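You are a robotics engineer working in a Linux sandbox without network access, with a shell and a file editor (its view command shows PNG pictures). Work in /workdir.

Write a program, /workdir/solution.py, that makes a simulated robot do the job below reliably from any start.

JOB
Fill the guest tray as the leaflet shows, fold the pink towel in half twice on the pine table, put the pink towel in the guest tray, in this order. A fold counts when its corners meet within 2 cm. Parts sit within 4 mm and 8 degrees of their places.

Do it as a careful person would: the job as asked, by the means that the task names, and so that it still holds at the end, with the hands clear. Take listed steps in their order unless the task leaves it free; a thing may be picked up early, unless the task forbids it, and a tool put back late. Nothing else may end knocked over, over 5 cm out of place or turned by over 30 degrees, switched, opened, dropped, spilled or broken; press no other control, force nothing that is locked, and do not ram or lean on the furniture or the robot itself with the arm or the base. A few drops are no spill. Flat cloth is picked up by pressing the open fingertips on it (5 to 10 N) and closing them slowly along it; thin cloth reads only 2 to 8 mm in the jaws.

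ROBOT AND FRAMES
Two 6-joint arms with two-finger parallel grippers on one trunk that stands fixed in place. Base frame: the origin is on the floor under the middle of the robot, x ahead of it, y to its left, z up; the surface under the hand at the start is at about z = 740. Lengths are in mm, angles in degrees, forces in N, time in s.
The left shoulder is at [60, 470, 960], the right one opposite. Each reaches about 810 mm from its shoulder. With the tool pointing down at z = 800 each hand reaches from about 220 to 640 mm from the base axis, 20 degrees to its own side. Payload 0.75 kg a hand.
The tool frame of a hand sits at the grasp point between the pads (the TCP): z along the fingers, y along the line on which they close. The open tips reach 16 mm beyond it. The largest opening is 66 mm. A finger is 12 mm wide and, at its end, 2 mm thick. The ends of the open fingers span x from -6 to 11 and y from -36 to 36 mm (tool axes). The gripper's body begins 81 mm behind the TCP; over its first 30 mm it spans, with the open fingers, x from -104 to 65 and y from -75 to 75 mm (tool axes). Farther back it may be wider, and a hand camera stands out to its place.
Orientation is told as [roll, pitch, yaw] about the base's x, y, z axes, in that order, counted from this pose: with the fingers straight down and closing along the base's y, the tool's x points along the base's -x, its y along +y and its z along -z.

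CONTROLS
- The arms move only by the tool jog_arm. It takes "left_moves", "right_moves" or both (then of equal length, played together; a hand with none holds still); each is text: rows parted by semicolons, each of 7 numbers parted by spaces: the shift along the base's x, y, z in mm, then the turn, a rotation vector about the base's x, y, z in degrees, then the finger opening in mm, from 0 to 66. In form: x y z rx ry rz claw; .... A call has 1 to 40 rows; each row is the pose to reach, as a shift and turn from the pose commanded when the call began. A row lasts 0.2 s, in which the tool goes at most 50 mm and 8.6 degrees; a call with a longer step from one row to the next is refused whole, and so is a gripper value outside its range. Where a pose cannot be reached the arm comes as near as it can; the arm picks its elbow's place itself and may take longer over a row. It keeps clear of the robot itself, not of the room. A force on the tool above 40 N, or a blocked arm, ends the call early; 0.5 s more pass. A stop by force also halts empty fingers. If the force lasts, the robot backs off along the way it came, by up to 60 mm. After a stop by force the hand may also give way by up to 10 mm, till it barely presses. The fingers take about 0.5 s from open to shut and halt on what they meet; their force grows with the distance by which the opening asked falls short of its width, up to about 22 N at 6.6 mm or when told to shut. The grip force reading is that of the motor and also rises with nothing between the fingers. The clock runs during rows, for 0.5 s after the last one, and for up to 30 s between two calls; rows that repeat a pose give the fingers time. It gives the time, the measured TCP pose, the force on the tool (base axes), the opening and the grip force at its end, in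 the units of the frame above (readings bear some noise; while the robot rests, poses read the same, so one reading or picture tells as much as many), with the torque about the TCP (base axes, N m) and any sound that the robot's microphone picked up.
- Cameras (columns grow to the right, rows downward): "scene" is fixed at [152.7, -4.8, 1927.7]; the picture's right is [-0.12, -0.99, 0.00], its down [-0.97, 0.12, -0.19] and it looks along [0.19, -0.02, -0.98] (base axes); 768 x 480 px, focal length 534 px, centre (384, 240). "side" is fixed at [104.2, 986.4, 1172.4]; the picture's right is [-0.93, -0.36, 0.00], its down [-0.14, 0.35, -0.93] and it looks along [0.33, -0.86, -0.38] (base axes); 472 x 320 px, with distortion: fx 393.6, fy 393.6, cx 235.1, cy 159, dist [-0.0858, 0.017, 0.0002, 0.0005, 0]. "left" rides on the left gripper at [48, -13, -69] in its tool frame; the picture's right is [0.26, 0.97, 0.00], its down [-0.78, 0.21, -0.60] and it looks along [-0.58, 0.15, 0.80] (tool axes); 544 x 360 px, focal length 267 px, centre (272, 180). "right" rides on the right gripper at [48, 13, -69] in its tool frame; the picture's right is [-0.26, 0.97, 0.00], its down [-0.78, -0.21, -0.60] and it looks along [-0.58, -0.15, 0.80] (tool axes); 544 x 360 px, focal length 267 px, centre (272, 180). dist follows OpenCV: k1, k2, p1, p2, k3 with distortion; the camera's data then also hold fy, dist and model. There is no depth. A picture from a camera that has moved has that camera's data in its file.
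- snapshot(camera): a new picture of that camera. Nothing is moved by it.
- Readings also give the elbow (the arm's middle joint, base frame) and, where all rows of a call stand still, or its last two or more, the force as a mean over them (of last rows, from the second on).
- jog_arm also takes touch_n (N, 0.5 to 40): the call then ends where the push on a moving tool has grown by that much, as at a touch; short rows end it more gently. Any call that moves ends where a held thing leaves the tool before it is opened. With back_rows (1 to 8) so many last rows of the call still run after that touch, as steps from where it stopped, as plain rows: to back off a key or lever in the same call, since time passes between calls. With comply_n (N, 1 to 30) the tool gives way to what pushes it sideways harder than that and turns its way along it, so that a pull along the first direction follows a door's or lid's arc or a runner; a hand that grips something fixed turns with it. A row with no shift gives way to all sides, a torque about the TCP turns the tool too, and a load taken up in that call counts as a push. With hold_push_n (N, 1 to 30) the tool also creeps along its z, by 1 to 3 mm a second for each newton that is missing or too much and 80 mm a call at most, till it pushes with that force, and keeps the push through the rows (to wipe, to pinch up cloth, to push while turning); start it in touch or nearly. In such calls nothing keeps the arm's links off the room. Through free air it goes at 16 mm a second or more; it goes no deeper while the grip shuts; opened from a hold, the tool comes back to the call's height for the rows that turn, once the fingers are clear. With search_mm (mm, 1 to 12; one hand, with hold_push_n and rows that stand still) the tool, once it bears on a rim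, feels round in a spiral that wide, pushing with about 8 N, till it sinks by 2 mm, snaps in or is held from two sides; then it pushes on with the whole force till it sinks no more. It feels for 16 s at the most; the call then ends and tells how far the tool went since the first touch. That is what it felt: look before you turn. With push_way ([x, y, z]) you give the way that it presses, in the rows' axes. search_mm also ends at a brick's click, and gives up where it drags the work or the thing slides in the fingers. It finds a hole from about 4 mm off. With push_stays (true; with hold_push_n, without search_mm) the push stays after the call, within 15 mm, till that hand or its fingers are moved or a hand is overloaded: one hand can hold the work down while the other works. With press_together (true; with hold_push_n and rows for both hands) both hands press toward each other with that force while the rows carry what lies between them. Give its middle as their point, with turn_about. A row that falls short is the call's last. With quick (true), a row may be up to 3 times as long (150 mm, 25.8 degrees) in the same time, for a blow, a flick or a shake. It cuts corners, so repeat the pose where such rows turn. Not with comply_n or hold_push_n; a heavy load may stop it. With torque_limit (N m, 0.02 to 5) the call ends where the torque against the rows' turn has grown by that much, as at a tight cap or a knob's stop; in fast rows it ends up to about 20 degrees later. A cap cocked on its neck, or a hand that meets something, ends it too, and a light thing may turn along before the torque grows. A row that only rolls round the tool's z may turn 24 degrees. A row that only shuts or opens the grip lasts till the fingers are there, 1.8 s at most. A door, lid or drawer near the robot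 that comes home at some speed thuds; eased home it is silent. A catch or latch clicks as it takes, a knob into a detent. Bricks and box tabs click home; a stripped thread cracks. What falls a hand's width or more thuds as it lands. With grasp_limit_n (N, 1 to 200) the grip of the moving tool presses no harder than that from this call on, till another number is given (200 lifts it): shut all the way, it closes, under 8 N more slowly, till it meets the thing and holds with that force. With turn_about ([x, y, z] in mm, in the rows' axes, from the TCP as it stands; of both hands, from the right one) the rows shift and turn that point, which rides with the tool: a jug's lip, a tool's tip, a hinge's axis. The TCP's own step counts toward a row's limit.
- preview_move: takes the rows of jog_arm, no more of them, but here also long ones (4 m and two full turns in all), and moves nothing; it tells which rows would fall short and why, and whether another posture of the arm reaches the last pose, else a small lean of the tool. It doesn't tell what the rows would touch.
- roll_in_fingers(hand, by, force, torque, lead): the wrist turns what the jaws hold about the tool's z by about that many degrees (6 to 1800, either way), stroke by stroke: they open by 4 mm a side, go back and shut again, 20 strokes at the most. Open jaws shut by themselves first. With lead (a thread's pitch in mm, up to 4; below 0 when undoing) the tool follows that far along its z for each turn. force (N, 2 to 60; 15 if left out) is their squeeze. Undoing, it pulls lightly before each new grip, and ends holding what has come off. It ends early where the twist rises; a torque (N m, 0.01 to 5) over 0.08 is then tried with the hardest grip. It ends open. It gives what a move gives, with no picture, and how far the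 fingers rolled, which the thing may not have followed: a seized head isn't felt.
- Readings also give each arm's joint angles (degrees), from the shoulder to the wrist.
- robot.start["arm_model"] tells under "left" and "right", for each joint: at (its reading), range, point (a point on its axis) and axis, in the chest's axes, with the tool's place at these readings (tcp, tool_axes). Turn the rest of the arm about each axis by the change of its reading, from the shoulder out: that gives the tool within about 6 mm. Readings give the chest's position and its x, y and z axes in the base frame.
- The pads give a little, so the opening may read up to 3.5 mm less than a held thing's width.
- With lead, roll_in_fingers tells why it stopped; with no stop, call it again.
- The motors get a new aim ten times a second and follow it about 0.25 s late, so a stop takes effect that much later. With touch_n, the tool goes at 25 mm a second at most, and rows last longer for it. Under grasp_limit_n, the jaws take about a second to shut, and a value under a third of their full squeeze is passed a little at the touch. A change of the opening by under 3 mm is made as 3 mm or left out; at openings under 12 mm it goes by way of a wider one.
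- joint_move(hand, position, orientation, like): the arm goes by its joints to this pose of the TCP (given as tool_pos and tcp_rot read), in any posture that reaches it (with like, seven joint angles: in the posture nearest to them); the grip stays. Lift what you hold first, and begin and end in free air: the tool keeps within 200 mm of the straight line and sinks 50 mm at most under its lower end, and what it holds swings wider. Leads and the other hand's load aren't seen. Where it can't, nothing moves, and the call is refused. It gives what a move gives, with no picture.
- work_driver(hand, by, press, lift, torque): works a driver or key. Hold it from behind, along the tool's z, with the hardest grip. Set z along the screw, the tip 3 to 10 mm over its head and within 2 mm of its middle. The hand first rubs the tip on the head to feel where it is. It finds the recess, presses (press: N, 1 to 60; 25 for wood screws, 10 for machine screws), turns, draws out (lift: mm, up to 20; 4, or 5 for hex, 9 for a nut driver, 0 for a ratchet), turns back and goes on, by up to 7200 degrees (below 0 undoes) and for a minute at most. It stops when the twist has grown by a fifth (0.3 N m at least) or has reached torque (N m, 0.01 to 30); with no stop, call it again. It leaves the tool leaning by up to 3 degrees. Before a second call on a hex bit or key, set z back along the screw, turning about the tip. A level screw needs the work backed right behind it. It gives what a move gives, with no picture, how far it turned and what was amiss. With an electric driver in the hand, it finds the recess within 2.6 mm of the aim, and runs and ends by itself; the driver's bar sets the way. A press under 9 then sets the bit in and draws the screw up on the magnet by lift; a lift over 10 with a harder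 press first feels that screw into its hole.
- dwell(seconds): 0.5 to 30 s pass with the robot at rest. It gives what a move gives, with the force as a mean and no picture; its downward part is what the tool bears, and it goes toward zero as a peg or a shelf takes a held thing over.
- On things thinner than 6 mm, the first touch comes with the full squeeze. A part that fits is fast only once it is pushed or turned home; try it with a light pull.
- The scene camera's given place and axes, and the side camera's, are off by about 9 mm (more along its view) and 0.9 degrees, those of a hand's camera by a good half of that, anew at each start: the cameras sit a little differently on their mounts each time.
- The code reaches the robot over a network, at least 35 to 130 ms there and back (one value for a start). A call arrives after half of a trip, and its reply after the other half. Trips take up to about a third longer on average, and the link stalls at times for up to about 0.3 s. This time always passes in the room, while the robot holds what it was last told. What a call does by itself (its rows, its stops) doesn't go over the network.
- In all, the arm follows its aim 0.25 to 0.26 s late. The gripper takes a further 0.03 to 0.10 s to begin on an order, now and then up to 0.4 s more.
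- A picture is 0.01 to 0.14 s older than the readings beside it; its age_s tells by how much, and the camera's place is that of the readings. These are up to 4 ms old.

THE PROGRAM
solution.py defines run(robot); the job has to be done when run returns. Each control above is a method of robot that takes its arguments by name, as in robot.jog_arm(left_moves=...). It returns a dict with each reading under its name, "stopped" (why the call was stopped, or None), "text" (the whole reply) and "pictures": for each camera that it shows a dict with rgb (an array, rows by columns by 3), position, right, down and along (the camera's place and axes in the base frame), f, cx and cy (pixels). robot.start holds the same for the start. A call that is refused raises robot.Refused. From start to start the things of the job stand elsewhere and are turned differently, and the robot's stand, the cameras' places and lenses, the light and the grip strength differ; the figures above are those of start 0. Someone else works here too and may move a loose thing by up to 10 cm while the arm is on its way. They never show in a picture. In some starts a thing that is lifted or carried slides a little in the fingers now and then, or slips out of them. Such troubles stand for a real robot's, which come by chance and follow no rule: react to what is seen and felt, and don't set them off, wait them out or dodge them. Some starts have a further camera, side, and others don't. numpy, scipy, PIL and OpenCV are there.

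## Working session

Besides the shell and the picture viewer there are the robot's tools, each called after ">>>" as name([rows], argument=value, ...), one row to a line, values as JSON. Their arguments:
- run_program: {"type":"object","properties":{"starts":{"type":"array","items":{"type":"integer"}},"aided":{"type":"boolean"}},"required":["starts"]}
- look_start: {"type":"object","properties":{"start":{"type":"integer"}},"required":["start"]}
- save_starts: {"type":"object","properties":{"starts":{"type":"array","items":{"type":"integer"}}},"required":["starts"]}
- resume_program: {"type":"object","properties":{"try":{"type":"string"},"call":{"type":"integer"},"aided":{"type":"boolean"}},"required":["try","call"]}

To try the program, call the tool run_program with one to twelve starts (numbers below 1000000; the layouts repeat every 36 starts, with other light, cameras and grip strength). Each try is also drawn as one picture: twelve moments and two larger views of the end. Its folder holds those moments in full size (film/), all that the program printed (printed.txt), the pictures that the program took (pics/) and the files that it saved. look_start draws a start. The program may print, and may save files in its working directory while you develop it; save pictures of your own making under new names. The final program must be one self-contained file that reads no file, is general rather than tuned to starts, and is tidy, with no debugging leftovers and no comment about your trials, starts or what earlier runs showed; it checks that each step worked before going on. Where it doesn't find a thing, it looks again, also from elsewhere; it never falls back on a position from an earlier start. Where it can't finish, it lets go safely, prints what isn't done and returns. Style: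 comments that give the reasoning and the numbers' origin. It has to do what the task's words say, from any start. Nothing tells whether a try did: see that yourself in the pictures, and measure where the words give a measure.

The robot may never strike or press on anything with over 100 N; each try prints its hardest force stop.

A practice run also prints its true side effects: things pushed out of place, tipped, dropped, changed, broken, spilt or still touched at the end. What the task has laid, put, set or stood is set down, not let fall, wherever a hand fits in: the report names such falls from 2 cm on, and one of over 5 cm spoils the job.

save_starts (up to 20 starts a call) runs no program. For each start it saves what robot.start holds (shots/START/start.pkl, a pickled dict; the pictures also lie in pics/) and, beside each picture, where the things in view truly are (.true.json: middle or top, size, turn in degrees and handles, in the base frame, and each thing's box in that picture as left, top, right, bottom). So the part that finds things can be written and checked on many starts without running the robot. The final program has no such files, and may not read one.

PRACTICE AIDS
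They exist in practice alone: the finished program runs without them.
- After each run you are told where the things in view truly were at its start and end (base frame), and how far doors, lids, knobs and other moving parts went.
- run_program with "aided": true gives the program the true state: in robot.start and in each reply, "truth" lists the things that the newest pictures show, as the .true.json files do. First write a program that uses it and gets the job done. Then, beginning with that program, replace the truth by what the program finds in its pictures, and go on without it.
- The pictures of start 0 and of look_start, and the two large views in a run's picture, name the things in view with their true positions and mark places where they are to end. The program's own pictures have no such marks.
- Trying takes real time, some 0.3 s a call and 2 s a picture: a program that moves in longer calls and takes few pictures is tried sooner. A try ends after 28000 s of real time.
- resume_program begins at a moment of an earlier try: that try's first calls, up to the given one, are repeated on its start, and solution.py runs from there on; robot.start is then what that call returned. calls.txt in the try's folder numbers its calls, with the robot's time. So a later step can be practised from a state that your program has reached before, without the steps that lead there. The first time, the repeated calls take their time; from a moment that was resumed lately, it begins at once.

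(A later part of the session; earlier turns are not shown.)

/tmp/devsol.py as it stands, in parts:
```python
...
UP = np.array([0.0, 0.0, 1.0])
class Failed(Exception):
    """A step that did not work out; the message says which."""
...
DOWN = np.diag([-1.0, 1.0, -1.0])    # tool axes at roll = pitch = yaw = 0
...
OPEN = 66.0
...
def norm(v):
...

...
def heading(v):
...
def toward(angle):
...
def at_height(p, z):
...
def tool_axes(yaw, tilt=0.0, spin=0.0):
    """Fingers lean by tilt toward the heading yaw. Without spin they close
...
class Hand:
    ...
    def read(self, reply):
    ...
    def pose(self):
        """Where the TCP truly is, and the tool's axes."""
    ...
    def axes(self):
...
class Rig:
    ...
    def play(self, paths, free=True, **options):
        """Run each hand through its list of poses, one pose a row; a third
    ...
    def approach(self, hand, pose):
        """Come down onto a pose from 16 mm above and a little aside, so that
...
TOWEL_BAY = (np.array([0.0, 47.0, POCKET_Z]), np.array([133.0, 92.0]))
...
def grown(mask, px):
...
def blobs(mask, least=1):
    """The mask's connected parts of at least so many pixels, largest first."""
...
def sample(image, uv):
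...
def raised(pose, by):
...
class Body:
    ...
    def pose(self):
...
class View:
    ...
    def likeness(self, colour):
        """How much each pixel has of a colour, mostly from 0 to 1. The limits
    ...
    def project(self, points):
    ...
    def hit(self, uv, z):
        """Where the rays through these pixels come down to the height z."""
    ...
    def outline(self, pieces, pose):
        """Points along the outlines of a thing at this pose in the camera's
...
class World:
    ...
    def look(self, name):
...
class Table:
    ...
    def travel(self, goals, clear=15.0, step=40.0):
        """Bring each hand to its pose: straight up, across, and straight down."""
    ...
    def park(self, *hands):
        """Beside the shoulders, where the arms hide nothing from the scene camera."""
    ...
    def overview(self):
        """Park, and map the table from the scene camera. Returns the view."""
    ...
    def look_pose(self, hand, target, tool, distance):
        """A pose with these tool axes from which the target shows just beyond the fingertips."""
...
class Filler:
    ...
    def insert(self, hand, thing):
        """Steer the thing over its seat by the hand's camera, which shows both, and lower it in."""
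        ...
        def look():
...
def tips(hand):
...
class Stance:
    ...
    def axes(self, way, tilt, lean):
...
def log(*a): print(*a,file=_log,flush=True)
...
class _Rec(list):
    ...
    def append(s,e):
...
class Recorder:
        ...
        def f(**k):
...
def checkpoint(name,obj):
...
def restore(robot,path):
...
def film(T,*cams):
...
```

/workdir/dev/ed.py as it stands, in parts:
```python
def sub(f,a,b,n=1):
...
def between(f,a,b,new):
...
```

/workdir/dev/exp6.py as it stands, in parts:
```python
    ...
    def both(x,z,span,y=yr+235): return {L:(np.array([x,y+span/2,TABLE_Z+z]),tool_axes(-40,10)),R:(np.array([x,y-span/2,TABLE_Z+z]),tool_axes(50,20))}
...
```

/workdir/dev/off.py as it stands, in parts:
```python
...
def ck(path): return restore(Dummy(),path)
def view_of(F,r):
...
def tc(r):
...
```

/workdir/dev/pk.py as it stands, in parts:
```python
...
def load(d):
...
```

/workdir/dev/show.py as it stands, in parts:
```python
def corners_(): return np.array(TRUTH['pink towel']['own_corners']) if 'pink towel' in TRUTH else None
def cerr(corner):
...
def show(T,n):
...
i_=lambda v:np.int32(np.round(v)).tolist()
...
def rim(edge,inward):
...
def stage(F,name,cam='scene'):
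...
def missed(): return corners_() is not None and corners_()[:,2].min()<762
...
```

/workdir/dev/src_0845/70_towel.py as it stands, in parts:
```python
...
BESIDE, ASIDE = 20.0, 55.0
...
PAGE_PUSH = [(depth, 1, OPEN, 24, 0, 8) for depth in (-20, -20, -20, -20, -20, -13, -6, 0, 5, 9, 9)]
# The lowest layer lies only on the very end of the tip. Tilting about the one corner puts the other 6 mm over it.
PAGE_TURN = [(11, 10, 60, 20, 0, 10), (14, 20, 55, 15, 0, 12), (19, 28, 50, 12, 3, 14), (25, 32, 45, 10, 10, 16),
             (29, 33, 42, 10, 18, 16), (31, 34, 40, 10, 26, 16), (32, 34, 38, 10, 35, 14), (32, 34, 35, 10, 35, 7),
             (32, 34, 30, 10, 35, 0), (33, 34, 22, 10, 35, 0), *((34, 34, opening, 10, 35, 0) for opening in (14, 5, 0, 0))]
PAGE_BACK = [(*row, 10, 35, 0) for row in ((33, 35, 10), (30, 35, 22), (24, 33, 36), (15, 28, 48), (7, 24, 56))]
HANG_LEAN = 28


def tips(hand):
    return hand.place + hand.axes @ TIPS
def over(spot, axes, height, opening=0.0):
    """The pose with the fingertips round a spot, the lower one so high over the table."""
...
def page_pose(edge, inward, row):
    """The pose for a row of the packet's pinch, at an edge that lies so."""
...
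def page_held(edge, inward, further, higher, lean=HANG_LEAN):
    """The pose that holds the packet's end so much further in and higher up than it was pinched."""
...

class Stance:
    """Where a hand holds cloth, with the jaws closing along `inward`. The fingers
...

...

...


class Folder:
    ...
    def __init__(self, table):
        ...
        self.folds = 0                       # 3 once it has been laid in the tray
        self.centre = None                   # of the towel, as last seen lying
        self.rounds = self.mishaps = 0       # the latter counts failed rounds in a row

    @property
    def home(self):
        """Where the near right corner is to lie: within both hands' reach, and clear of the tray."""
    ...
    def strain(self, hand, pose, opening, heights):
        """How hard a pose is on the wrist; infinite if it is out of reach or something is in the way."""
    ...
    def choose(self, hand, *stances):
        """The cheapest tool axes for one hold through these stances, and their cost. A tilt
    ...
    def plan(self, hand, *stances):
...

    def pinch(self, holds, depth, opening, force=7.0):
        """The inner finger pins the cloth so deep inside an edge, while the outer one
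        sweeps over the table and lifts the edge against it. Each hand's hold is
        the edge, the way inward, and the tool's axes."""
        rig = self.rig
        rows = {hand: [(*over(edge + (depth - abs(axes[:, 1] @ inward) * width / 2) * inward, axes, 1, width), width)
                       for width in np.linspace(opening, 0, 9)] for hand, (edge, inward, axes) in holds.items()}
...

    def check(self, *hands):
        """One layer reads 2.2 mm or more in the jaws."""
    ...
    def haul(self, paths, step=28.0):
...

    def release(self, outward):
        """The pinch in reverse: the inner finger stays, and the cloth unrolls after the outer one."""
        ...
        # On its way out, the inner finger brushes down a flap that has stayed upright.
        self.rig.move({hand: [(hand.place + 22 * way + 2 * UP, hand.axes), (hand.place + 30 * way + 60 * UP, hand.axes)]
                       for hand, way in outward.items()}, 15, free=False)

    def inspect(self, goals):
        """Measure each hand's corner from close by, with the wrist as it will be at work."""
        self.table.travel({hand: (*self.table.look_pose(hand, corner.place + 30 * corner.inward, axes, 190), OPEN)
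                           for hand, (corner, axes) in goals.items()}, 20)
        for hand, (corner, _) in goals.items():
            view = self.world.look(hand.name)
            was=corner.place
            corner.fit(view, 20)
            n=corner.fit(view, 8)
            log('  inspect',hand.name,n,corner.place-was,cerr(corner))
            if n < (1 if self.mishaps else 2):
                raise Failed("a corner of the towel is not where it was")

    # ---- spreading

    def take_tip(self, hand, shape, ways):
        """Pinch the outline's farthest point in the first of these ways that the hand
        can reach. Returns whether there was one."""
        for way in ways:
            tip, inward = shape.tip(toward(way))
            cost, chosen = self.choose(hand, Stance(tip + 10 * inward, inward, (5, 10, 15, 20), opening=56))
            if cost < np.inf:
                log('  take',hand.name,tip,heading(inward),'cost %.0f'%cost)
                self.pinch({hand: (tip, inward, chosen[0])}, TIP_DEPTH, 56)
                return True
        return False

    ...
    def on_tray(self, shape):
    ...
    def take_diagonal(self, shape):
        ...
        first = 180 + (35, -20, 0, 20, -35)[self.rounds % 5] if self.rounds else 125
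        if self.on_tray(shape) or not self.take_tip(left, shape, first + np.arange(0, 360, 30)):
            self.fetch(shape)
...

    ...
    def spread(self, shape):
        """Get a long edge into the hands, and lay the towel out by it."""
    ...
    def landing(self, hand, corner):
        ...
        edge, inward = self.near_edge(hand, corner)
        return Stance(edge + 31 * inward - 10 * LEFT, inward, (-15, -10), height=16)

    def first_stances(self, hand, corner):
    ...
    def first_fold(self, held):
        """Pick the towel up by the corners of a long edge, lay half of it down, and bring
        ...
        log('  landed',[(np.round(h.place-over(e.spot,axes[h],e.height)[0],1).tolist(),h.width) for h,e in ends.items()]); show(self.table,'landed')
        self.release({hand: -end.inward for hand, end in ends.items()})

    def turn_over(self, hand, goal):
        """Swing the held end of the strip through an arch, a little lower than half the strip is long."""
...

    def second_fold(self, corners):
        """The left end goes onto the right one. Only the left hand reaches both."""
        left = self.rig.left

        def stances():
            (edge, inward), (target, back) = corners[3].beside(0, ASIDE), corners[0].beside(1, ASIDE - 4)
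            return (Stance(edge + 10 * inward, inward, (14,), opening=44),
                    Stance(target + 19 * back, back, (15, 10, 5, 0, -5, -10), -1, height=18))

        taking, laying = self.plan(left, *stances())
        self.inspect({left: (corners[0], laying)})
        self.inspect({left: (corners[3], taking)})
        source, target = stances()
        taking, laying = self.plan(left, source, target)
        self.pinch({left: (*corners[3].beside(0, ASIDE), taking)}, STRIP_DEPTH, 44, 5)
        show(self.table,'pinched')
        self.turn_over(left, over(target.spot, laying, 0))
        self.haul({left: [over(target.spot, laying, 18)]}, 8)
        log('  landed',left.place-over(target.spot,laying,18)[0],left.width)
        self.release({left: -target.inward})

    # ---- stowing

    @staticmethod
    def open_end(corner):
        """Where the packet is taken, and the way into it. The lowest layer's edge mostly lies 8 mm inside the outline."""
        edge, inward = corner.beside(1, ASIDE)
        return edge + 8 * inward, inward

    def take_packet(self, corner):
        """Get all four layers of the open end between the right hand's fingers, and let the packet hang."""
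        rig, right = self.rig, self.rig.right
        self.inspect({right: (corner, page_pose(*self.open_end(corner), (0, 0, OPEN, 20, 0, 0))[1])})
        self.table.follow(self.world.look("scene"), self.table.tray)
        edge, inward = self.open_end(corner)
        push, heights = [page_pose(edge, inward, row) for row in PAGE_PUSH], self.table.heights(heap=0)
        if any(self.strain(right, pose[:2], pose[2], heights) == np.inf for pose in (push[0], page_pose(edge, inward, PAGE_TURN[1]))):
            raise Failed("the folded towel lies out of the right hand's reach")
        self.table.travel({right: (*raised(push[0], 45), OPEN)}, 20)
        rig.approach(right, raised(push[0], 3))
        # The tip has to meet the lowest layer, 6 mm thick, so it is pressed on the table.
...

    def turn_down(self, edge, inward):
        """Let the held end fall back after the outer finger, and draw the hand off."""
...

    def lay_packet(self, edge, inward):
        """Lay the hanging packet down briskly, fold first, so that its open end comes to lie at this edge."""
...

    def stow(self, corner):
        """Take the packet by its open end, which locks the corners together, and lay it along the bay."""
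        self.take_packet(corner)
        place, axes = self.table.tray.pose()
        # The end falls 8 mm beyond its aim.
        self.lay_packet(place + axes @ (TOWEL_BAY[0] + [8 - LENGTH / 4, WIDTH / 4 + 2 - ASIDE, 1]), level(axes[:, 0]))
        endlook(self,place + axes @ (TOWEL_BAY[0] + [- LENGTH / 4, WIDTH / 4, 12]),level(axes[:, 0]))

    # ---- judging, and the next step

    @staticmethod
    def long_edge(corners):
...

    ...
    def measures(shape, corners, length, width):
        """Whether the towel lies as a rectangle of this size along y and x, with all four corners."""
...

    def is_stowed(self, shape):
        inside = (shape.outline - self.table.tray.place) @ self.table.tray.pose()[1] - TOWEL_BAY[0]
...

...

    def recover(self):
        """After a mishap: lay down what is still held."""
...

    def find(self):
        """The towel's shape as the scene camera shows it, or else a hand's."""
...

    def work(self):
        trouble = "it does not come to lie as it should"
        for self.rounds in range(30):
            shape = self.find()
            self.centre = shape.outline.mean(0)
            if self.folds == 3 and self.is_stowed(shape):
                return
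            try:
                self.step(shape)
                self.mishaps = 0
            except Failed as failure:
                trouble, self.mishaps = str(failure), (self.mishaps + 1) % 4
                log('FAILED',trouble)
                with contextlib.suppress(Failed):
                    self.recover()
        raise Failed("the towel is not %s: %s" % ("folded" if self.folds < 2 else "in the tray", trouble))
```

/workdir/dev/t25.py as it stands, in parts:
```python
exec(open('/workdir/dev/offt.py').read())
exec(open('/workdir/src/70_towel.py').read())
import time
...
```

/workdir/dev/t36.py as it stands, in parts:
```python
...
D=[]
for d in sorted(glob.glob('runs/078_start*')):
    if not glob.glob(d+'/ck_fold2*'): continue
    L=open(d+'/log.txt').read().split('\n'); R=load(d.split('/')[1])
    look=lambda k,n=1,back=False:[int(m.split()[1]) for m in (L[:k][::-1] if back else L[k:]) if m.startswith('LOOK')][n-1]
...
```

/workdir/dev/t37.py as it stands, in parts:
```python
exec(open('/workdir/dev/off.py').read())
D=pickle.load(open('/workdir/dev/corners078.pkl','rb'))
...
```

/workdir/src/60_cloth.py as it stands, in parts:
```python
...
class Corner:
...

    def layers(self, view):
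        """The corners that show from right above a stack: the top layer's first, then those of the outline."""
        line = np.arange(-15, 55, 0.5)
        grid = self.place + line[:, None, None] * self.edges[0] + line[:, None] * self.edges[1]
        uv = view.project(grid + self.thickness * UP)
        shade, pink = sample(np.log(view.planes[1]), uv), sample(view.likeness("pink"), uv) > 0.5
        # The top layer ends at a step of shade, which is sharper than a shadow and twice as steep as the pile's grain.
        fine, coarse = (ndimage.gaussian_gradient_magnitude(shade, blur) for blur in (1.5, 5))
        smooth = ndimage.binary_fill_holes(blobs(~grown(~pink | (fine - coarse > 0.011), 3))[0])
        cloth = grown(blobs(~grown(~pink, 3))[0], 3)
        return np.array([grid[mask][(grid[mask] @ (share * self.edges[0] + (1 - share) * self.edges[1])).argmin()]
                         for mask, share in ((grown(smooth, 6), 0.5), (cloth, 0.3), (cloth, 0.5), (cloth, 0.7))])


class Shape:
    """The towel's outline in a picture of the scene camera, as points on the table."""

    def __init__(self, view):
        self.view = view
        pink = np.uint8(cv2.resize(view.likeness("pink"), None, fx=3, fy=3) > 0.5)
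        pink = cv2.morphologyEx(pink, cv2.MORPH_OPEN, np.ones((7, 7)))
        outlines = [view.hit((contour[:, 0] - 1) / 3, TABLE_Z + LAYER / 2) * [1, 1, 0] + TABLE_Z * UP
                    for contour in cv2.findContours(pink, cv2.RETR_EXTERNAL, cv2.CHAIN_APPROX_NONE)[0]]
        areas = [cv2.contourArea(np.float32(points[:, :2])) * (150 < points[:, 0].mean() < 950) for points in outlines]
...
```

View /workdir/view/a.png

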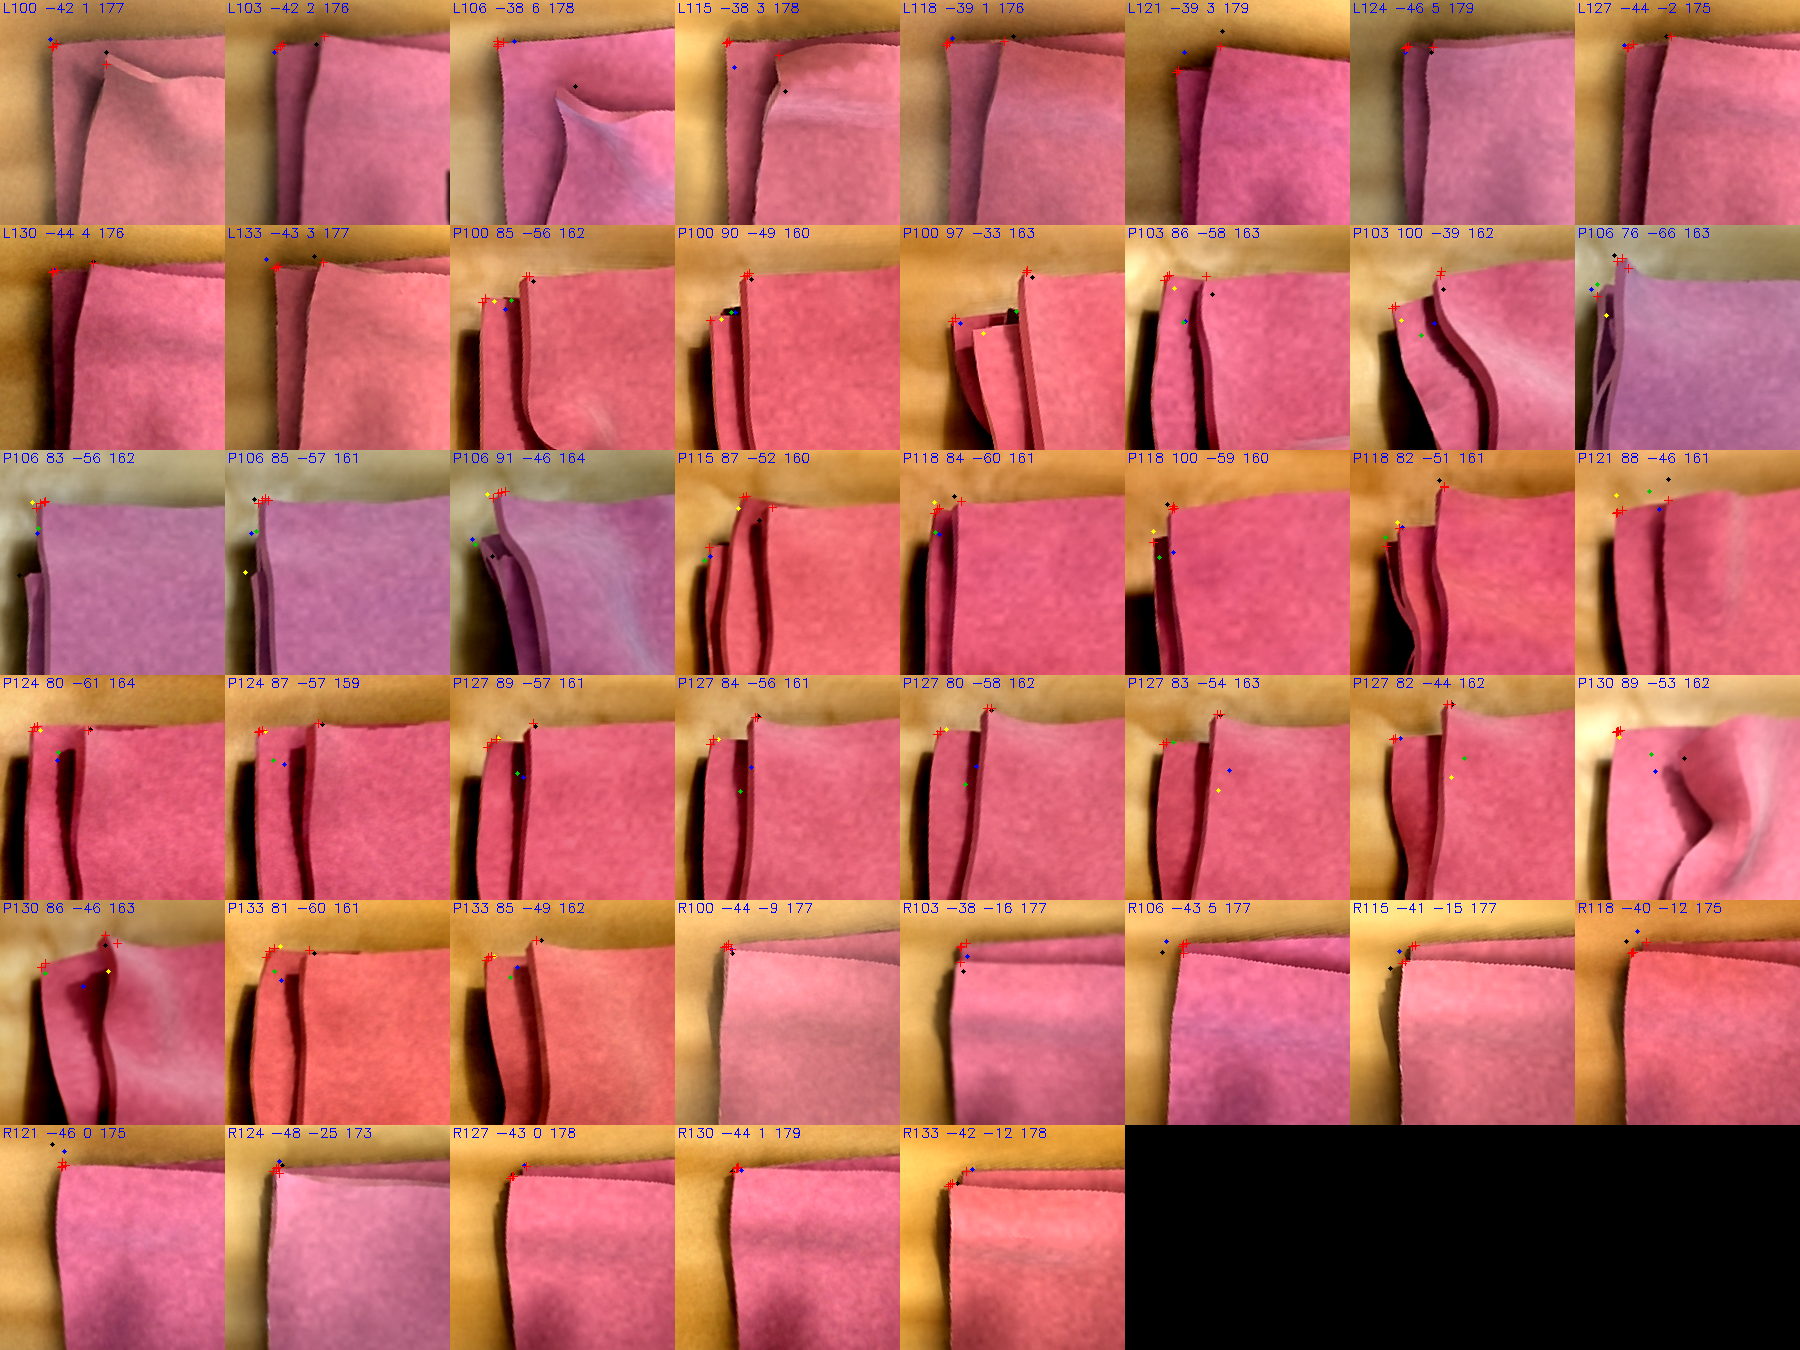

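```bash
cd /workdir; cat > dev/t39.py <<'E'
exec(open('/workdir/dev/off.py').read())
ims=[]
for d in sorted(glob.glob('runs/078_start*')):
    if not glob.glob(d+'/ck_fold2*'): continue
    L=open(d+'/log.txt').read().split('\n'); R=load(d.split('/')[1])
    for k,l in enumerate(L):
        if l.startswith('  lifted'):
            F=ck(glob.glob(d+'/ck_fold2*')[0]); r=R[int(L[k-1].split()[1])]; v=view_of(F,r); H=F.rig.right
            t=tc(r); miss=t[:,2].min()<762
            p=tips(H); inward=level(H.axes[:,1]); inward*=np.sign(inward[1]); edge=at_height(p-58*inward,740); along=np.cross(inward,UP)
            im=v.rgb.copy(); f=[]
            for a in (-10,0,10,20,30,40):
                uv=v.project(edge+a*inward+np.arange(-40,21,5)[:,None]*along+6*UP); f.append(round(float((sample(v.likeness('pink'),uv)>.5).mean()),1))
                for u in uv: cv2.circle(im,tuple(np.int32(u).tolist()),1,(0,0,255),-1)
            print(d[-3:],miss,f)
            ims.append(cv2.putText(im[:260,100:440].copy(),d[-3:]+' miss'*int(miss),(2,14),0,.55,(255,0,0),2))
c=5; ims+=[ims[0]*0]*(-len(ims)%c)
cv2.imwrite('/workdir/view/a.png',np.vstack([np.hstack(ims[k:k+c]) for k in range(0,len(ims),c)])[...,::-1])
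E
python3 dev/t39.py
```

```text
100 False [0.0, 0.0, 0.0, 0.0, 0.0, 0.0]
100 False [0.0, 0.0, 0.0, 0.1, 0.1, 0.1]
103 False [0.0, 0.0, 0.0, 0.0, 0.0, 0.0]
106 False [0.0, 0.0, 0.0, 0.0, 0.0, 0.0]
106 False [0.0, 0.0, 0.0, 0.0, 0.0, 0.0]
106 False [0.0, 0.0, 0.0, 0.1, 0.1, 0.2]
115 False [0.0, 0.0, 0.0, 0.1, 0.2, 0.2]
118 False [0.0, 0.0, 0.0, 0.0, 0.0, 0.0]
118 False [0.0, 0.0, 0.0, 0.0, 0.0, 0.0]
118 False [0.0, 0.0, 0.0, 0.0, 0.0, 0.0]
124 False [0.0, 0.0, 0.0, 0.0, 0.0, 0.0]
124 False [0.0, 0.0, 0.0, 0.0, 0.0, 0.0]
124 True [0.0, 0.8, 0.9, 0.8, 0.7, 0.5]
124 True [0.0, 0.0, 0.1, 0.6, 0.7, 0.5]
124 True [0.0, 0.2, 0.8, 0.8, 0.7, 0.5]
127 True [0.0, 0.0, 0.2, 0.8, 0.7, 0.5]
127 True [0.0, 0.0, 0.8, 0.8, 0.6, 0.5]
127 True [0.0, 0.0, 0.6, 0.5, 0.5, 0.3]
127 True [0.0, 0.0, 0.0, 0.8, 0.6, 0.5]
130 False [0.0, 0.0, 0.0, 0.0, 0.0, 0.0]
133 True [0.0, 0.9, 0.8, 0.8, 0.8, 0.6]
```

View /workdir/view/a.png

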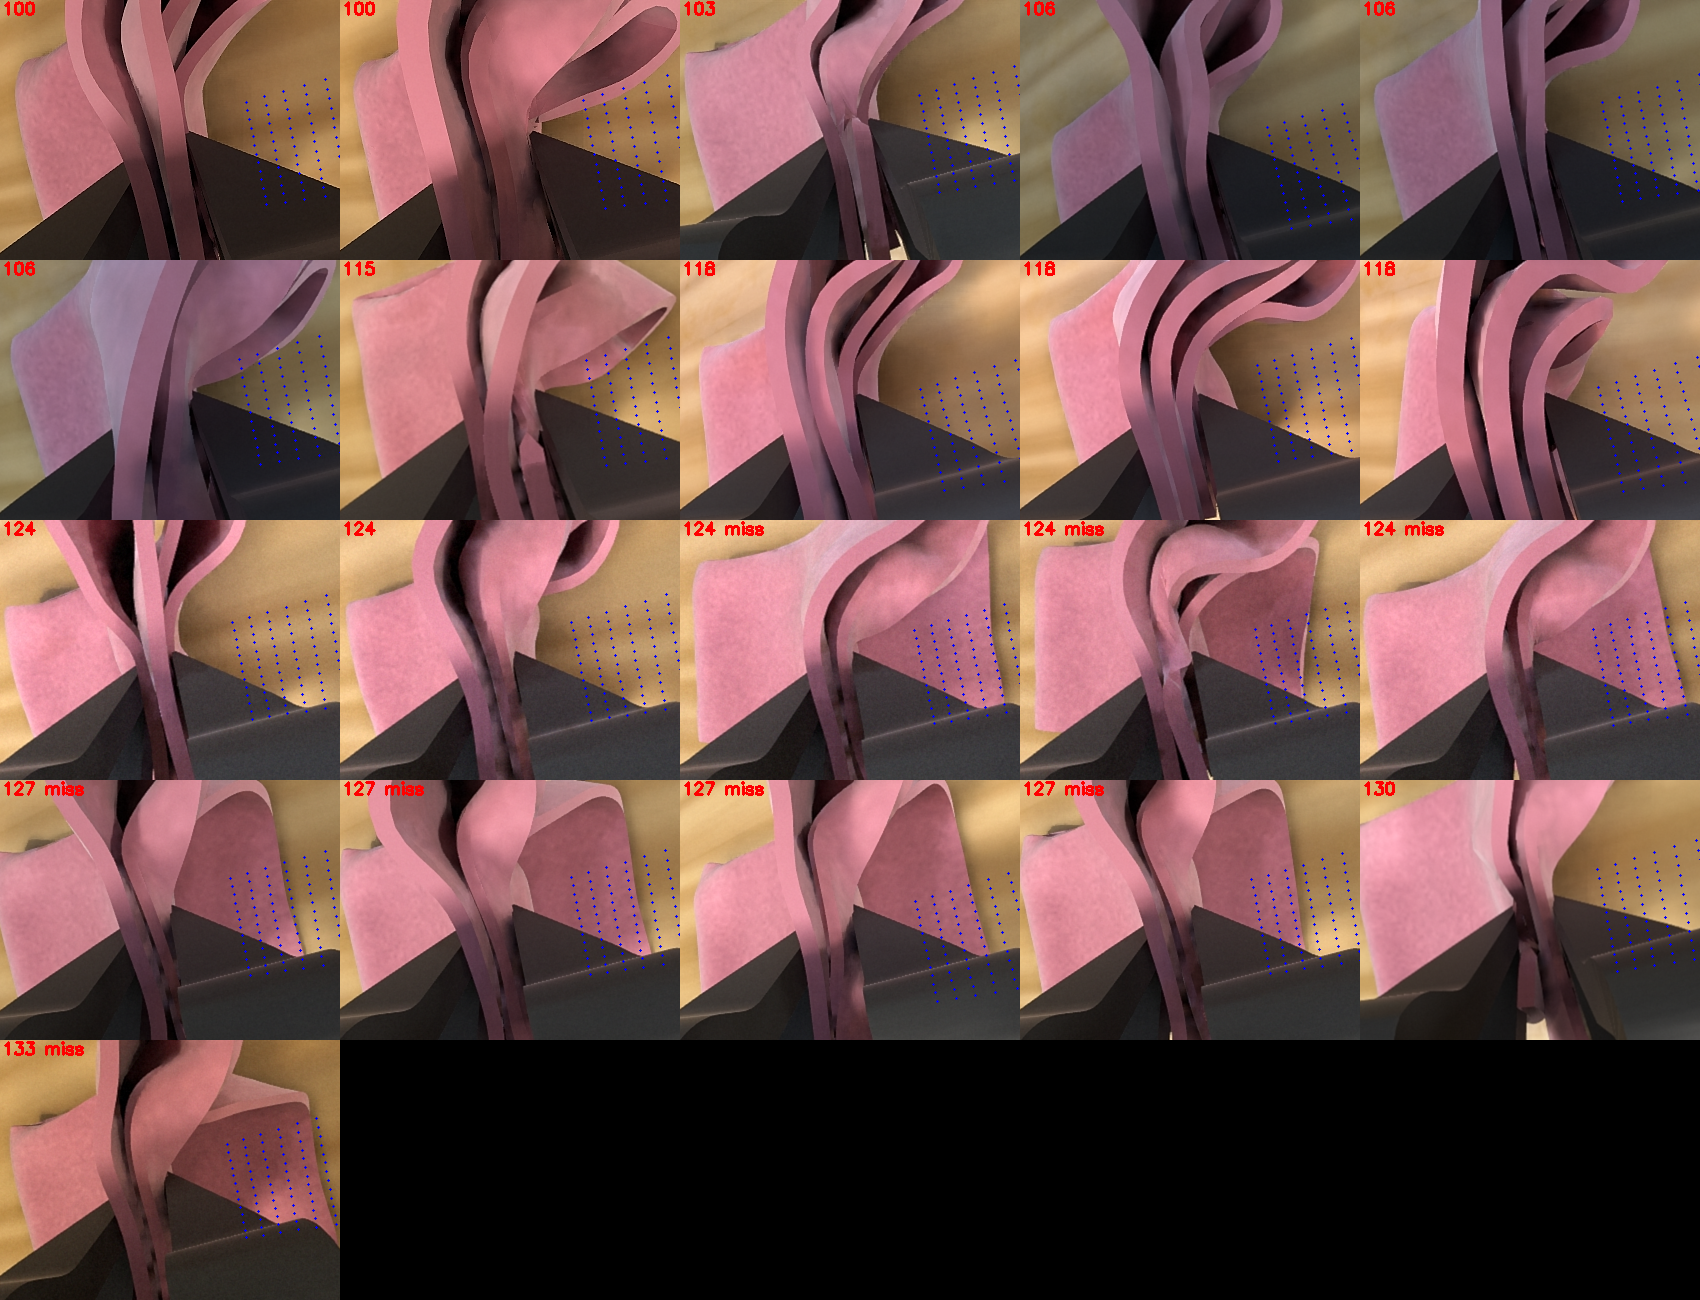

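```bash
cd /workdir; grep -B8 -A3 "STOP" runs/078_start103/log.txt | grep -v "^   fit" | cut -c1-160; python3 - <<'E'
exec(open('/workdir/dev/ed.py').read())
f='60_cloth.py'
between(f,'    def layers(self, view):','class Shape:','''    def layers(self, view):
        """The corners that show from above a stack: the top layer's first, then those of the outline."""
        line = np.arange(-15, 55, 0.5)
        grid = self.place + line[:, None, None] * self.edges[0] + line[:, None] * self.edges[1]
        uv = view.project(grid + self.thickness * UP)
        shade, pink = sample(np.log(view.planes[1]), uv), sample(view.likeness("pink"), uv) > 0.5
        # The top layer ends at a step of shade, which is sharper than a shadow and twice as steep as the pile's grain.
        fine, coarse = (ndimage.gaussian_gradient_magnitude(shade, blur) for blur in (1.5, 5))
        patches = blobs(~grown(~pink | (fine - coarse > 0.011), 3))
        if not patches:
            raise Failed("a corner of the towel is not where it was")
        top, cloth = grown(max(patches, key=lambda patch: patch[-50:, -50:].sum()), 6), grown(blobs(~grown(~pink, 3))[0], 3)
        return np.array([at_height(view.hit(uv[mask][(grid[mask] @ ([share, 1 - share] @ self.edges)).argmin()],
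                                            self.place[2] + height * self.thickness), self.place[2])
                         for mask, share, height in ((top, 0.5, 1), (cloth, 0.3, 0.6), (cloth, 0.5, 0.6), (cloth, 0.7, 0.6))])


def gap(points):
    """The greatest distance between any two."""
    return max(norm(a - b) for a, b in itertools.combinations(points, 2))


''')
f='70_towel.py'
sub(f,'''        self.centre = None                   # of the towel, as last seen lying
''','''        self.centre = None                   # of the towel, as last seen lying
        # The folds cover three corners: the two at the strip's right end, and the upper one at its left end,
        # which is kept as its distance from the lower one along the end.
        self.lowest, self.second, self.skew = None, None, 0.0
''')
sub(f,'''    def pinch(self, holds, depth, opening, force=7.0):''','''    def pinch(self, holds, depth, opening, force=7.0, under=0.0):''')
sub(f,'''the edge, the way inward, and the tool's axes."""''','''the edge, the way inward, and the tool's axes. Layers so thick `under` it are left lying."""''')
sub(f,'''* inward, axes, 1, width), width)''','''* inward, axes, 1 + under, width), width)''')
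between(f,'    def inspect(self, goals):','    # ---- spreading','''    def inspect(self, goals):
        """Measure each hand's corner from close by, with the wrist as it will be at work. Returns the views."""
        self.table.travel({hand: (*self.table.look_pose(hand, corner.place + 30 * corner.inward, axes, 190), OPEN)
                           for hand, (corner, axes) in goals.items()}, 20)
        views = {hand: self.world.look(hand.name) for hand in goals}
        for hand, (corner, _) in goals.items():
            was=corner.place
            corner.fit(views[hand], 20)
            n=corner.fit(views[hand], 8)
            log('  inspect',hand.name,n,corner.place-was,cerr(corner))
            if n < (1 if self.mishaps else 2):
                raise Failed("a corner of the towel is not where it was")
        return views

    def stack(self, hand, corner, axes=DOWN):
        """The corners that show in a stack of them, the top one first."""
        return corner.layers(self.inspect({hand: (corner, axes)})[hand])

    def demand(self, corners, within):
        """Make sure that these corners meet. If they do not, the towel is to be spread out anew."""
        seen(self,corners)
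        if gap(corners) > within:
            raise Spoilt("its corners lie %.0f mm apart" % gap(corners))

''')
sub(f,'''    def take_tip(self, hand, shape, ways):''','''    def take_tip(self, hand, shape, ways, under=0.0):''')
sub(f,'''TIP_DEPTH, 56)
                return True''','''TIP_DEPTH, 56, under=under)
                return True''')
sub(f,'''        if self.on_tray(shape) or not self.take_tip(left, shape, first + np.arange(0, 360, 30)):''','''        # Folded, it is taken by its top corner alone.
        folded, self.folds = self.folds, 0
        first, under = {1: (135, LAYER), 2: (225, 3 * LAYER)}.get(folded, (first, 0))
        if self.on_tray(shape) or not self.take_tip(left, shape, first + np.arange(0, 360, 30), under):''')
sub(f,'''        return Stance(edge + 31 * inward - 10 * LEFT, inward, (-15, -10), height=16)''','''        return Stance(edge + V['land1'] * inward + (V['span'] / 2 * hand.side - 10) * LEFT, inward, (-15, -10), height=16)''')
sub(f,'''        self.release({hand: -end.inward for hand, end in ends.items()})
''','''        self.release({hand: -end.inward for hand, end in ends.items()})
        self.lowest = lower[rig.right]
''')
between(f,'    def second_fold(self, corners):','    def turn_down(self','''    def second_fold(self, corners):
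        """The left end goes onto the right one. Only the left hand reaches both."""
        left, right = self.rig.hands
        self.second = self.stack(right, corners[0])[0]
        self.demand([self.lowest.place, self.second], MEET)
        self.table.park(right)

        def stances(middle):
            # The inner layer has the shorter way round the fold and comes out 15 mm longer. Each end gets half of that.
            (edge, inward), (along, back) = corners[3].beside(0, V['aside']), self.lowest.edges[::-1]
            return (Stance(edge + 10 * inward, inward, (14,), opening=44),
                    Stance(middle + (V['aside'] - 4 - self.skew / 2) * along + (V['depth'] - 13) * back, back, (15, 10, 5, 0, -5, -10), -1, height=V['h2']))

        taking, laying = self.plan(left, *stances(corners[0].place))
        middle = self.stack(left, corners[0], laying).mean(0)
        ends = self.stack(left, corners[3], taking)
        self.skew = (ends[0] - ends[3]) @ corners[3].edges[0]
        self.demand(ends, MEET)
        source, target = stances(middle)
        taking, laying = self.plan(left, source, target)
        self.pinch({left: (*corners[3].beside(0, V['aside']), taking)}, V['depth'], V['depth'] + 14, 5)
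        self.turn_over(left, over(target.spot, laying, 0))
        self.haul({left: [over(target.spot, laying, target.height)]}, 8)
        log('  landed',left.place-over(target.spot,laying,target.height)[0],left.width)
        self.release({left: -target.inward}, V['brush'])

    # ---- stowing

    def open_end(self):
        """Where the packet is taken, and the way into it, turned as far as the wrist needs."""
        edge, heights = self.lowest.place + ASIDE * self.lowest.edges[1] - V['rim'] * LEFT, self.table.heights(heap=0)
        for angle in min(heading(self.lowest.edges[0]), 95) - np.arange(0, 16, 3):
            poses = [page_pose(edge, toward(angle), row) for row in (PAGE_PUSH[0], PAGE_TURN[1])]
            if all(self.strain(self.rig.right, pose[:2], pose[2], heights) < np.inf for pose in poses):
                return edge, toward(angle)
        raise Spoilt("it lies out of the right hand's reach")

    def take_packet(self):
        """Get all four layers of the open end between the right hand's fingers, and let the packet hang."""
        rig, right = self.rig, self.rig.right
        edge, inward = self.open_end()
        push = [page_pose(edge, inward, row) for row in PAGE_PUSH]
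        self.table.travel({right: (*raised(push[0], 45), OPEN)}, 20)
        rig.approach(right, raised(push[0], 3))
        # The tip has to meet the lowest layer, 6 mm thick, so it is pressed on the table.
        rig.play({right: push}, False, hold_push_n=3, push_way=[0, 0, -1])
        edge = edge + (right.place[2] - push[-1][0][2] + 1) * UP
        log('  pushed rim %.0f dz %.1f'%(rim(edge,inward),edge[2]-740))
        rig.play({right: [page_pose(edge, inward, row) for row in PAGE_TURN]}, False)
        stage(self,'closed')
        self.check(right)
        self.haul({right: [page_held(edge, inward, 25, 56, 14)]}, 20)
        # With the end lifted, the table shows where it lay, unless a layer has stayed there.
        view = self.world.look("right")
        below = [edge + depth * inward + aside * np.cross(inward, UP) + LAYER * UP for depth in (25, 30, 35) for aside in range(-20, 6, 5)]
        stayed = sample(view.likeness("pink"), view.project(below)).mean()
        log('  lifted',right.width,'stayed %.2f'%stayed,'MISS'*bool(missed()),stack())
        # Four layers read 8 to 9 mm, and more if one is doubled back.
        if stayed > 0.35 or right.width > V['thick']:
            self.haul({right: [page_held(edge, inward, 0, 0, 10)]}, 12)
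            self.turn_down(edge, inward)
            raise Spoilt("its layers did not come evenly between the fingers")
        self.haul({right: [page_held(edge, inward, 100, 228)]}, 22)

''')
sub(f,'''    def release(self, outward):''','''    def release(self, outward, brush=22):''')
sub(f,'''(hand.place + 22 * way + 2 * UP, hand.axes), (hand.place + 30 * way + 60 * UP, hand.axes)''','''(hand.place + brush * way + 2 * UP, hand.axes), (hand.place + (brush + 8) * way + 60 * UP, hand.axes)''')
between(f,'    def stow(self, corner):','    # ---- judging','''    def stow(self, corner):
        """Take the packet by its open end, which locks the corners together, and lay it along the bay."""
        shown = self.stack(self.rig.right, corner)
        third = shown[0] + self.skew * corner.edges[1] - 6 * corner.edges[0]
        self.demand([self.lowest.place, self.second, third, *shown], MEET - 3)
        self.take_packet()
        place, axes = self.table.tray.pose()
        # The end falls 8 mm beyond its aim.
        self.lay_packet(place + axes @ (TOWEL_BAY[0] + [8 - LENGTH / 4, WIDTH / 4 + 2 - ASIDE, 1]), level(axes[:, 0]))

''')
between(f,'    def is_stowed(self, shape):','    def recover(self):','''    def check_stowed(self, shape):
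        """It has to lie within the bay's walls, with its corners together."""
        place, axes = self.table.tray.pose()
        inside = ((shape.outline - place) @ axes - TOWEL_BAY[0])[:, :2]
        log('  inside',inside.min(0),inside.max(0),'area %.2f'%(shape.area / (LENGTH * WIDTH / 4)))
        if (np.abs(inside) > TOWEL_BAY[1] + 12).any() or not 0.9 < shape.area / (LENGTH * WIDTH / 4) < 1.4:
            raise Spoilt("it does not lie flat in the tray")
        near = inside[(inside @ [-1, 1]).argmax()]
        corner = Corner(place + axes @ (TOWEL_BAY[0] + [*near, 0]), [level(axes[:, 0]), level(-axes[:, 1])], 4 * LAYER)
        self.demand(self.stack(self.rig.right, corner, tool_axes(heading(axes[:, 0]))), MEET)

    def step(self, shape):
        """Do what comes next for the towel as it lies. Returns whether the work is done."""
        left, right = self.rig.hands
        corners = shape.corners(LAYER * 2 ** min(self.folds, 2))
        show(self.table,'STEP folds %d area %.2f %s'%(self.folds,shape.area/LENGTH/WIDTH,[c and round(c.gap) for c in corners]))
        if self.mishaps > 2:                 # as it lies, it is no use trying again
            corners = [None] * 4
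        near = {right: corners[0], left: corners[3]}
        if self.folds == 3 and self.mishaps <= 2:
            self.check_stowed(shape)
            return True
        if self.folds == 2 and self.measures(shape, corners, LENGTH / 2 + 8, WIDTH / 2 + 8):
            checkpoint('fold2_%d'%self.rounds,self)
            self.stow(corners[0])
            self.folds = 3
        elif self.folds == 1 and self.measures(shape, corners, LENGTH, WIDTH / 2 + 4):
            checkpoint('fold1_%d'%self.rounds,self)
            self.second_fold(corners)
            self.folds = 2
        elif (shape.area > 0.7 * LENGTH * WIDTH and self.long_edge(near)
              and all(self.choose(hand, *self.first_stances(hand, corner))[0] < np.inf for hand, corner in near.items())):
            checkpoint('flat_%d'%self.rounds,self)
            self.folds = 0
            self.first_fold(near)
            self.folds = 1
        else:
            self.spread(shape)
        return False

''')
between(f,'    def work(self):','        raise Failed("the towel is not %s','''    def work(self):
        trouble = "it does not come to lie as it should"
        for self.rounds in range(60):
            shape = self.find()
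            self.centre = shape.outline.mean(0)
            try:
                if self.step(shape):
                    return
                self.mishaps = 0
            except Failed as failure:
                trouble, self.mishaps = str(failure), 3 if isinstance(failure, Spoilt) else (self.mishaps + 1) % 4
                log('FAILED',trouble)
                with contextlib.suppress(Failed):
                    self.recover()
''')
sub(f,'''class Stance:''','''class Spoilt(Failed):
    """A fold has come out badly, and only spreading the towel again helps."""


class Stance:''')
sub(f,'''HANG_LEAN = 28
''','''HANG_LEAN = 28
MEET = 20.0                              # the job's measure for a fold
V=dict(land1=31,span=12,aside=55,depth=30,h2=18,brush=22,rim=3,thick=9.7)
''')
# hold height 36
sub(f,'''(19, 28, 50, 12, 3, 14), (25, 32, 45, 10, 10, 16),
             (29, 33, 42, 10, 18, 16), (31, 34, 40, 10, 26, 16), (32, 34, 38, 10, 35, 14), (32, 34, 35, 10, 35, 7),
             (32, 34, 30, 10, 35, 0), (33, 34, 22, 10, 35, 0), *((34, 34, opening, 10, 35, 0) for opening in (14, 5, 0, 0))]''','''(19, 28, 50, 12, 3, 14), (25, 32, 45, 10, 10, 16),
             (29, 33, 42, 10, 18, 16), (31, 34, 40, 10, 26, 16), (32, 34, 38, 10, 35, 14), (32, 34, 35, 10, 35, 7),
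             (32, 34, 30, 10, 35, 0), (33, 34, 22, 10, 35, 0), *((34, 34, opening, 10, 35, 0) for opening in (14, 5, 0, 0))]''')
E
cat >> dev/show.py <<'E'
def seen(F,pts):
    c=corners_(); pts=np.array(pts); t=''
    if c is not None:
        c=c[np.linalg.norm((c-pts[0])[:,:2],axis=1)<80]; c=c[np.argsort(c[:,2])]
        t='true %.0f %s'%(gap(c[:,:2]) if len(c)>1 else 99,str(i_((c-pts[0])[:,:2])).replace(' ',''))
    log('  SEEN%d %.0f %s'%(F.folds,gap(pts),str(i_((pts[1:]-pts[0])[:,:2])).replace(' ','')),t)
E
cat > dev/exp32.py <<'E'
@guarded
def run(robot):
    F=restore(robot,'/workdir/runs/047_start29/ck_packet.pkl'); T=F.table; T.side=False
    sh=Shape(T.overview()); c=corners_(); c=c[np.argsort(c[:,2])]; stack(True)
    F.lowest=Corner(at_height(c[0],740),[LEFT,AHEAD],6); F.second=at_height(c[1],740); F.skew=0; F.folds=2; F.mishaps=0; F.centre=sh.outline.mean(0)
    global MEET; MEET=40
    F.step(sh); film(T,'right','scene')
    F.step(F.find()); show(T,'DONE')
    F.mishaps=3
    try: F.step(F.find())
    except Failed as e: log('FAILED',e); F.recover()
    F.find()
E
dev/build.sh dev/exp32.py
```

```text
LOOK 87 scene t=537.8 call 381
STEP folds 0 area 0.61 [4, None, 7, 3] t538 open 0.59 [[500, -34, 745], [523, -1, 748], [347, 372, 743], [548, 414, 761]] [43.8, 44.0]
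  take left [347.1 369.3 740. ] -27.47746956015519 cost 4
  closed [(5.9, 41, 2)]
LOOK 88 scene t=562.4 call 389
strung 467 t562 open 0.45 [[455, 15, 751], [340, 89, 754], [382, 297, 748], [389, 482, 760]] [5.7, 44.0]
  take right [456.2  15.7 740. ] 75.28268937819423 cost 17
STOP stopped in row 10 (right hand): the force on the tool passed its limit at 40 N (the readings are from after the stop); the commanded pose is now the measur
FAILED stopped in row 10 (right hand): the force on the tool passed its limit at 40 N (the readings are from after the stop); the commanded pose is now the meas
LOOK 89 scene t=587.1 call 401
```

>>> resume_program(try="047_start29", call=475, aided=true)

```text
start 29: the program ran to its end; ended at 826 s after 37 calls; force stops 0; side effects: none; picture: runs/079_start29/film.png
truly, at the start (base frame, mm): soap dish middle [442.0, 399.0, 750.0], turned -50.0 degrees; guest soap middle [653.0, 260.0, 752.0], turned 67.0 degrees; tumbler middle [552.0, 171.0, 784.0], turned 143.0 degrees; guest lotion middle [301.0, 148.0, 780.0], turned 109.0 degrees; guest shampoo middle [532.0, 280.0, 780.0], turned 28.0 degrees; pink towel middle [470.0, 4.0, 760.0], its own corners [[352.0, 36.0, 743.0], [432.0, -59.0, 743.0], [567.0, -128.0, 744.0], [370.0, 14.0, 764.0]], 28% lying open; pine table top [615.0, -100.0, 740.0], turned -90.0 degrees; guest tray top [445.0, -338.0, 745.0], turned -90.0 degrees
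truly, at the end (base frame, mm): soap dish middle [367.0, -481.0, 755.0], turned 90.0 degrees; guest soap middle [365.0, -483.0, 761.0], turned 90.0 degrees; tumbler middle [536.0, -481.0, 789.0], turned 16.0 degrees; guest lotion middle [459.0, -460.0, 784.0], turned -36.0 degrees; guest shampoo middle [458.0, -503.0, 784.0], turned -71.0 degrees; pink towel middle [444.0, -334.0, 759.0], its own corners [[368.0, -261.0, 755.0], [363.0, -260.0, 760.0], [342.0, -278.0, 763.0], [342.0, -281.0, 769.0]], 24% lying open; pine table top [615.0, -100.0, 740.0], turned -90.0 degrees; guest tray top [445.0, -338.0, 745.0], turned -90.0 degrees; guest tray middle [445.0, -385.0, 752.0], turned -90.0 degrees
```

```bash
cd /workdir; grep -v "^   fit\|^LOOK" runs/079_start29/log.txt | cut -c1-200; python3 - <<'E'
import sys; sys.path.insert(0,'/workdir/dev')
from pk import load
print([(n,r['cam']) for n,r in enumerate(load('079_start29'))])
E
```

```text
STEP folds 2 area 0.27 [7, 4, 3, 5] t754 open 0.27 stack [323, 0, 743] [[-7, -2, 5], [1, -8, 13], [8, 2, 21]] max 16 [43.6, 43.6]
  sides [225 137 212 139] area 0.98
CHECKPOINT fold2_1 call 476 t 753.6
  inspect right 2 [ 2.2 -0.9  0. ] err [[-6, -12, -3], [1, -10, -8], [-7, -4, -16], [-14, -14, -24]]
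  SEEN2 16 [[-7,-2],[7,-6],[7,0],[-9,-3],[-9,-3],[3,-12]] true 16 [[0,0],[-7,-2],[1,-8],[8,2]]
  pushed rim 1 dz 1.4
FILM 2 t774 ([[321, 22, 772], [316, 22, 784], [329, 32, 807], [332, 37, 811]], 0.24) L [ 228.  633. 1021.] 43.6 R [364.  34. 786.] 8.5
  closed 8.5  [321, 22, 32] [[-5, 0, 12], [8, 10, 35], [11, 15, 39]] max 22
  lifted 8.5 stayed 0.00  [324, 40, 83] [[-5, 0, 11], [8, 10, 34], [11, 14, 38]] max 21
FILM 4 t784 ([[521, -267, 986], [520, -263, 994], [525, -275, 1023], [530, -281, 1030]], 0.1) L [ 228.  633. 1021.] 43.6 R [ 538. -313. 1004.] 8.2
  hang 8.2  [521, -267, 246] [[-1, 4, 8], [4, -8, 37], [9, -14, 44]] max 21
  quick 8.2
FILM 5 t788 ([[350, -277, 761], [353, -273, 768], [368, -276, 807], [377, -281, 814]], 0.22) L [ 228.  633. 1021.] 43.6 R [ 376. -314.  788.] 7.9
  laid 7.9  [350, -277, 21] [[3, 4, 7], [18, 1, 46], [27, -4, 53]] max 27
FILM 7 t792 ([[372, -264, 749], [370, -260, 757], [348, -274, 767], [345, -277, 773]], 0.25) L [ 228.  633. 1021.] 43.6 R [ 348. -308.  839.] 55.9
STEP folds 3 area 0.26 [5, 4, 3, None] t797 open 0.25 stack [372, -264, 749] [[-2, 4, 8], [-24, -10, 18], [-27, -13, 24]] max 30 [43.6, 55.9]
  inside [-96.3 -84.8] [125.   82.6] area 1.03
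  inspect right 2 [ 1.8 25.3  0. ] err [[-21, -3, -4], [-19, -7, -12], [3, 7, -22], [6, 10, -28]]
  SEEN3 29 [[23,18],[4,3],[2,1]] true 30 [[26,16],[24,20],[2,6],[-1,3]]
FILM 10 t801 ([[372, -264, 749], [370, -260, 757], [348, -274, 767], [345, -277, 773]], 0.25) L [ 228.  633. 1020.] 43.6 R [ 353. -313.  845.] 65.8
DONE t801 open 0.25 stack [372, -264, 749] [[-2, 4, 8], [-24, -10, 18], [-27, -13, 24]] max 30 [43.6, 65.8]
STEP folds 3 area 0.26 [5, 5, 3, None] t804 open 0.25 stack [372, -264, 749] [[-2, 4, 8], [-24, -10, 18], [-27, -13, 24]] max 30 [43.6, 65.8]
  ridge [ 444. -348.  740.] 50
STOP stopped in row 26 (right hand): the held thing left the tool; the commanded pose is now the measured one
FAILED the right hand has lost the towel
[(0, 'scene'), (1, 'right'), (2, 'scene'), (3, 'right'), (4, 'scene'), (5, 'scene'), (6, 'right'), (7, 'scene'), (8, 'scene'), (9, 'right'), (10, 'scene'), (11, 'scene'), (12, 'scene')]
```

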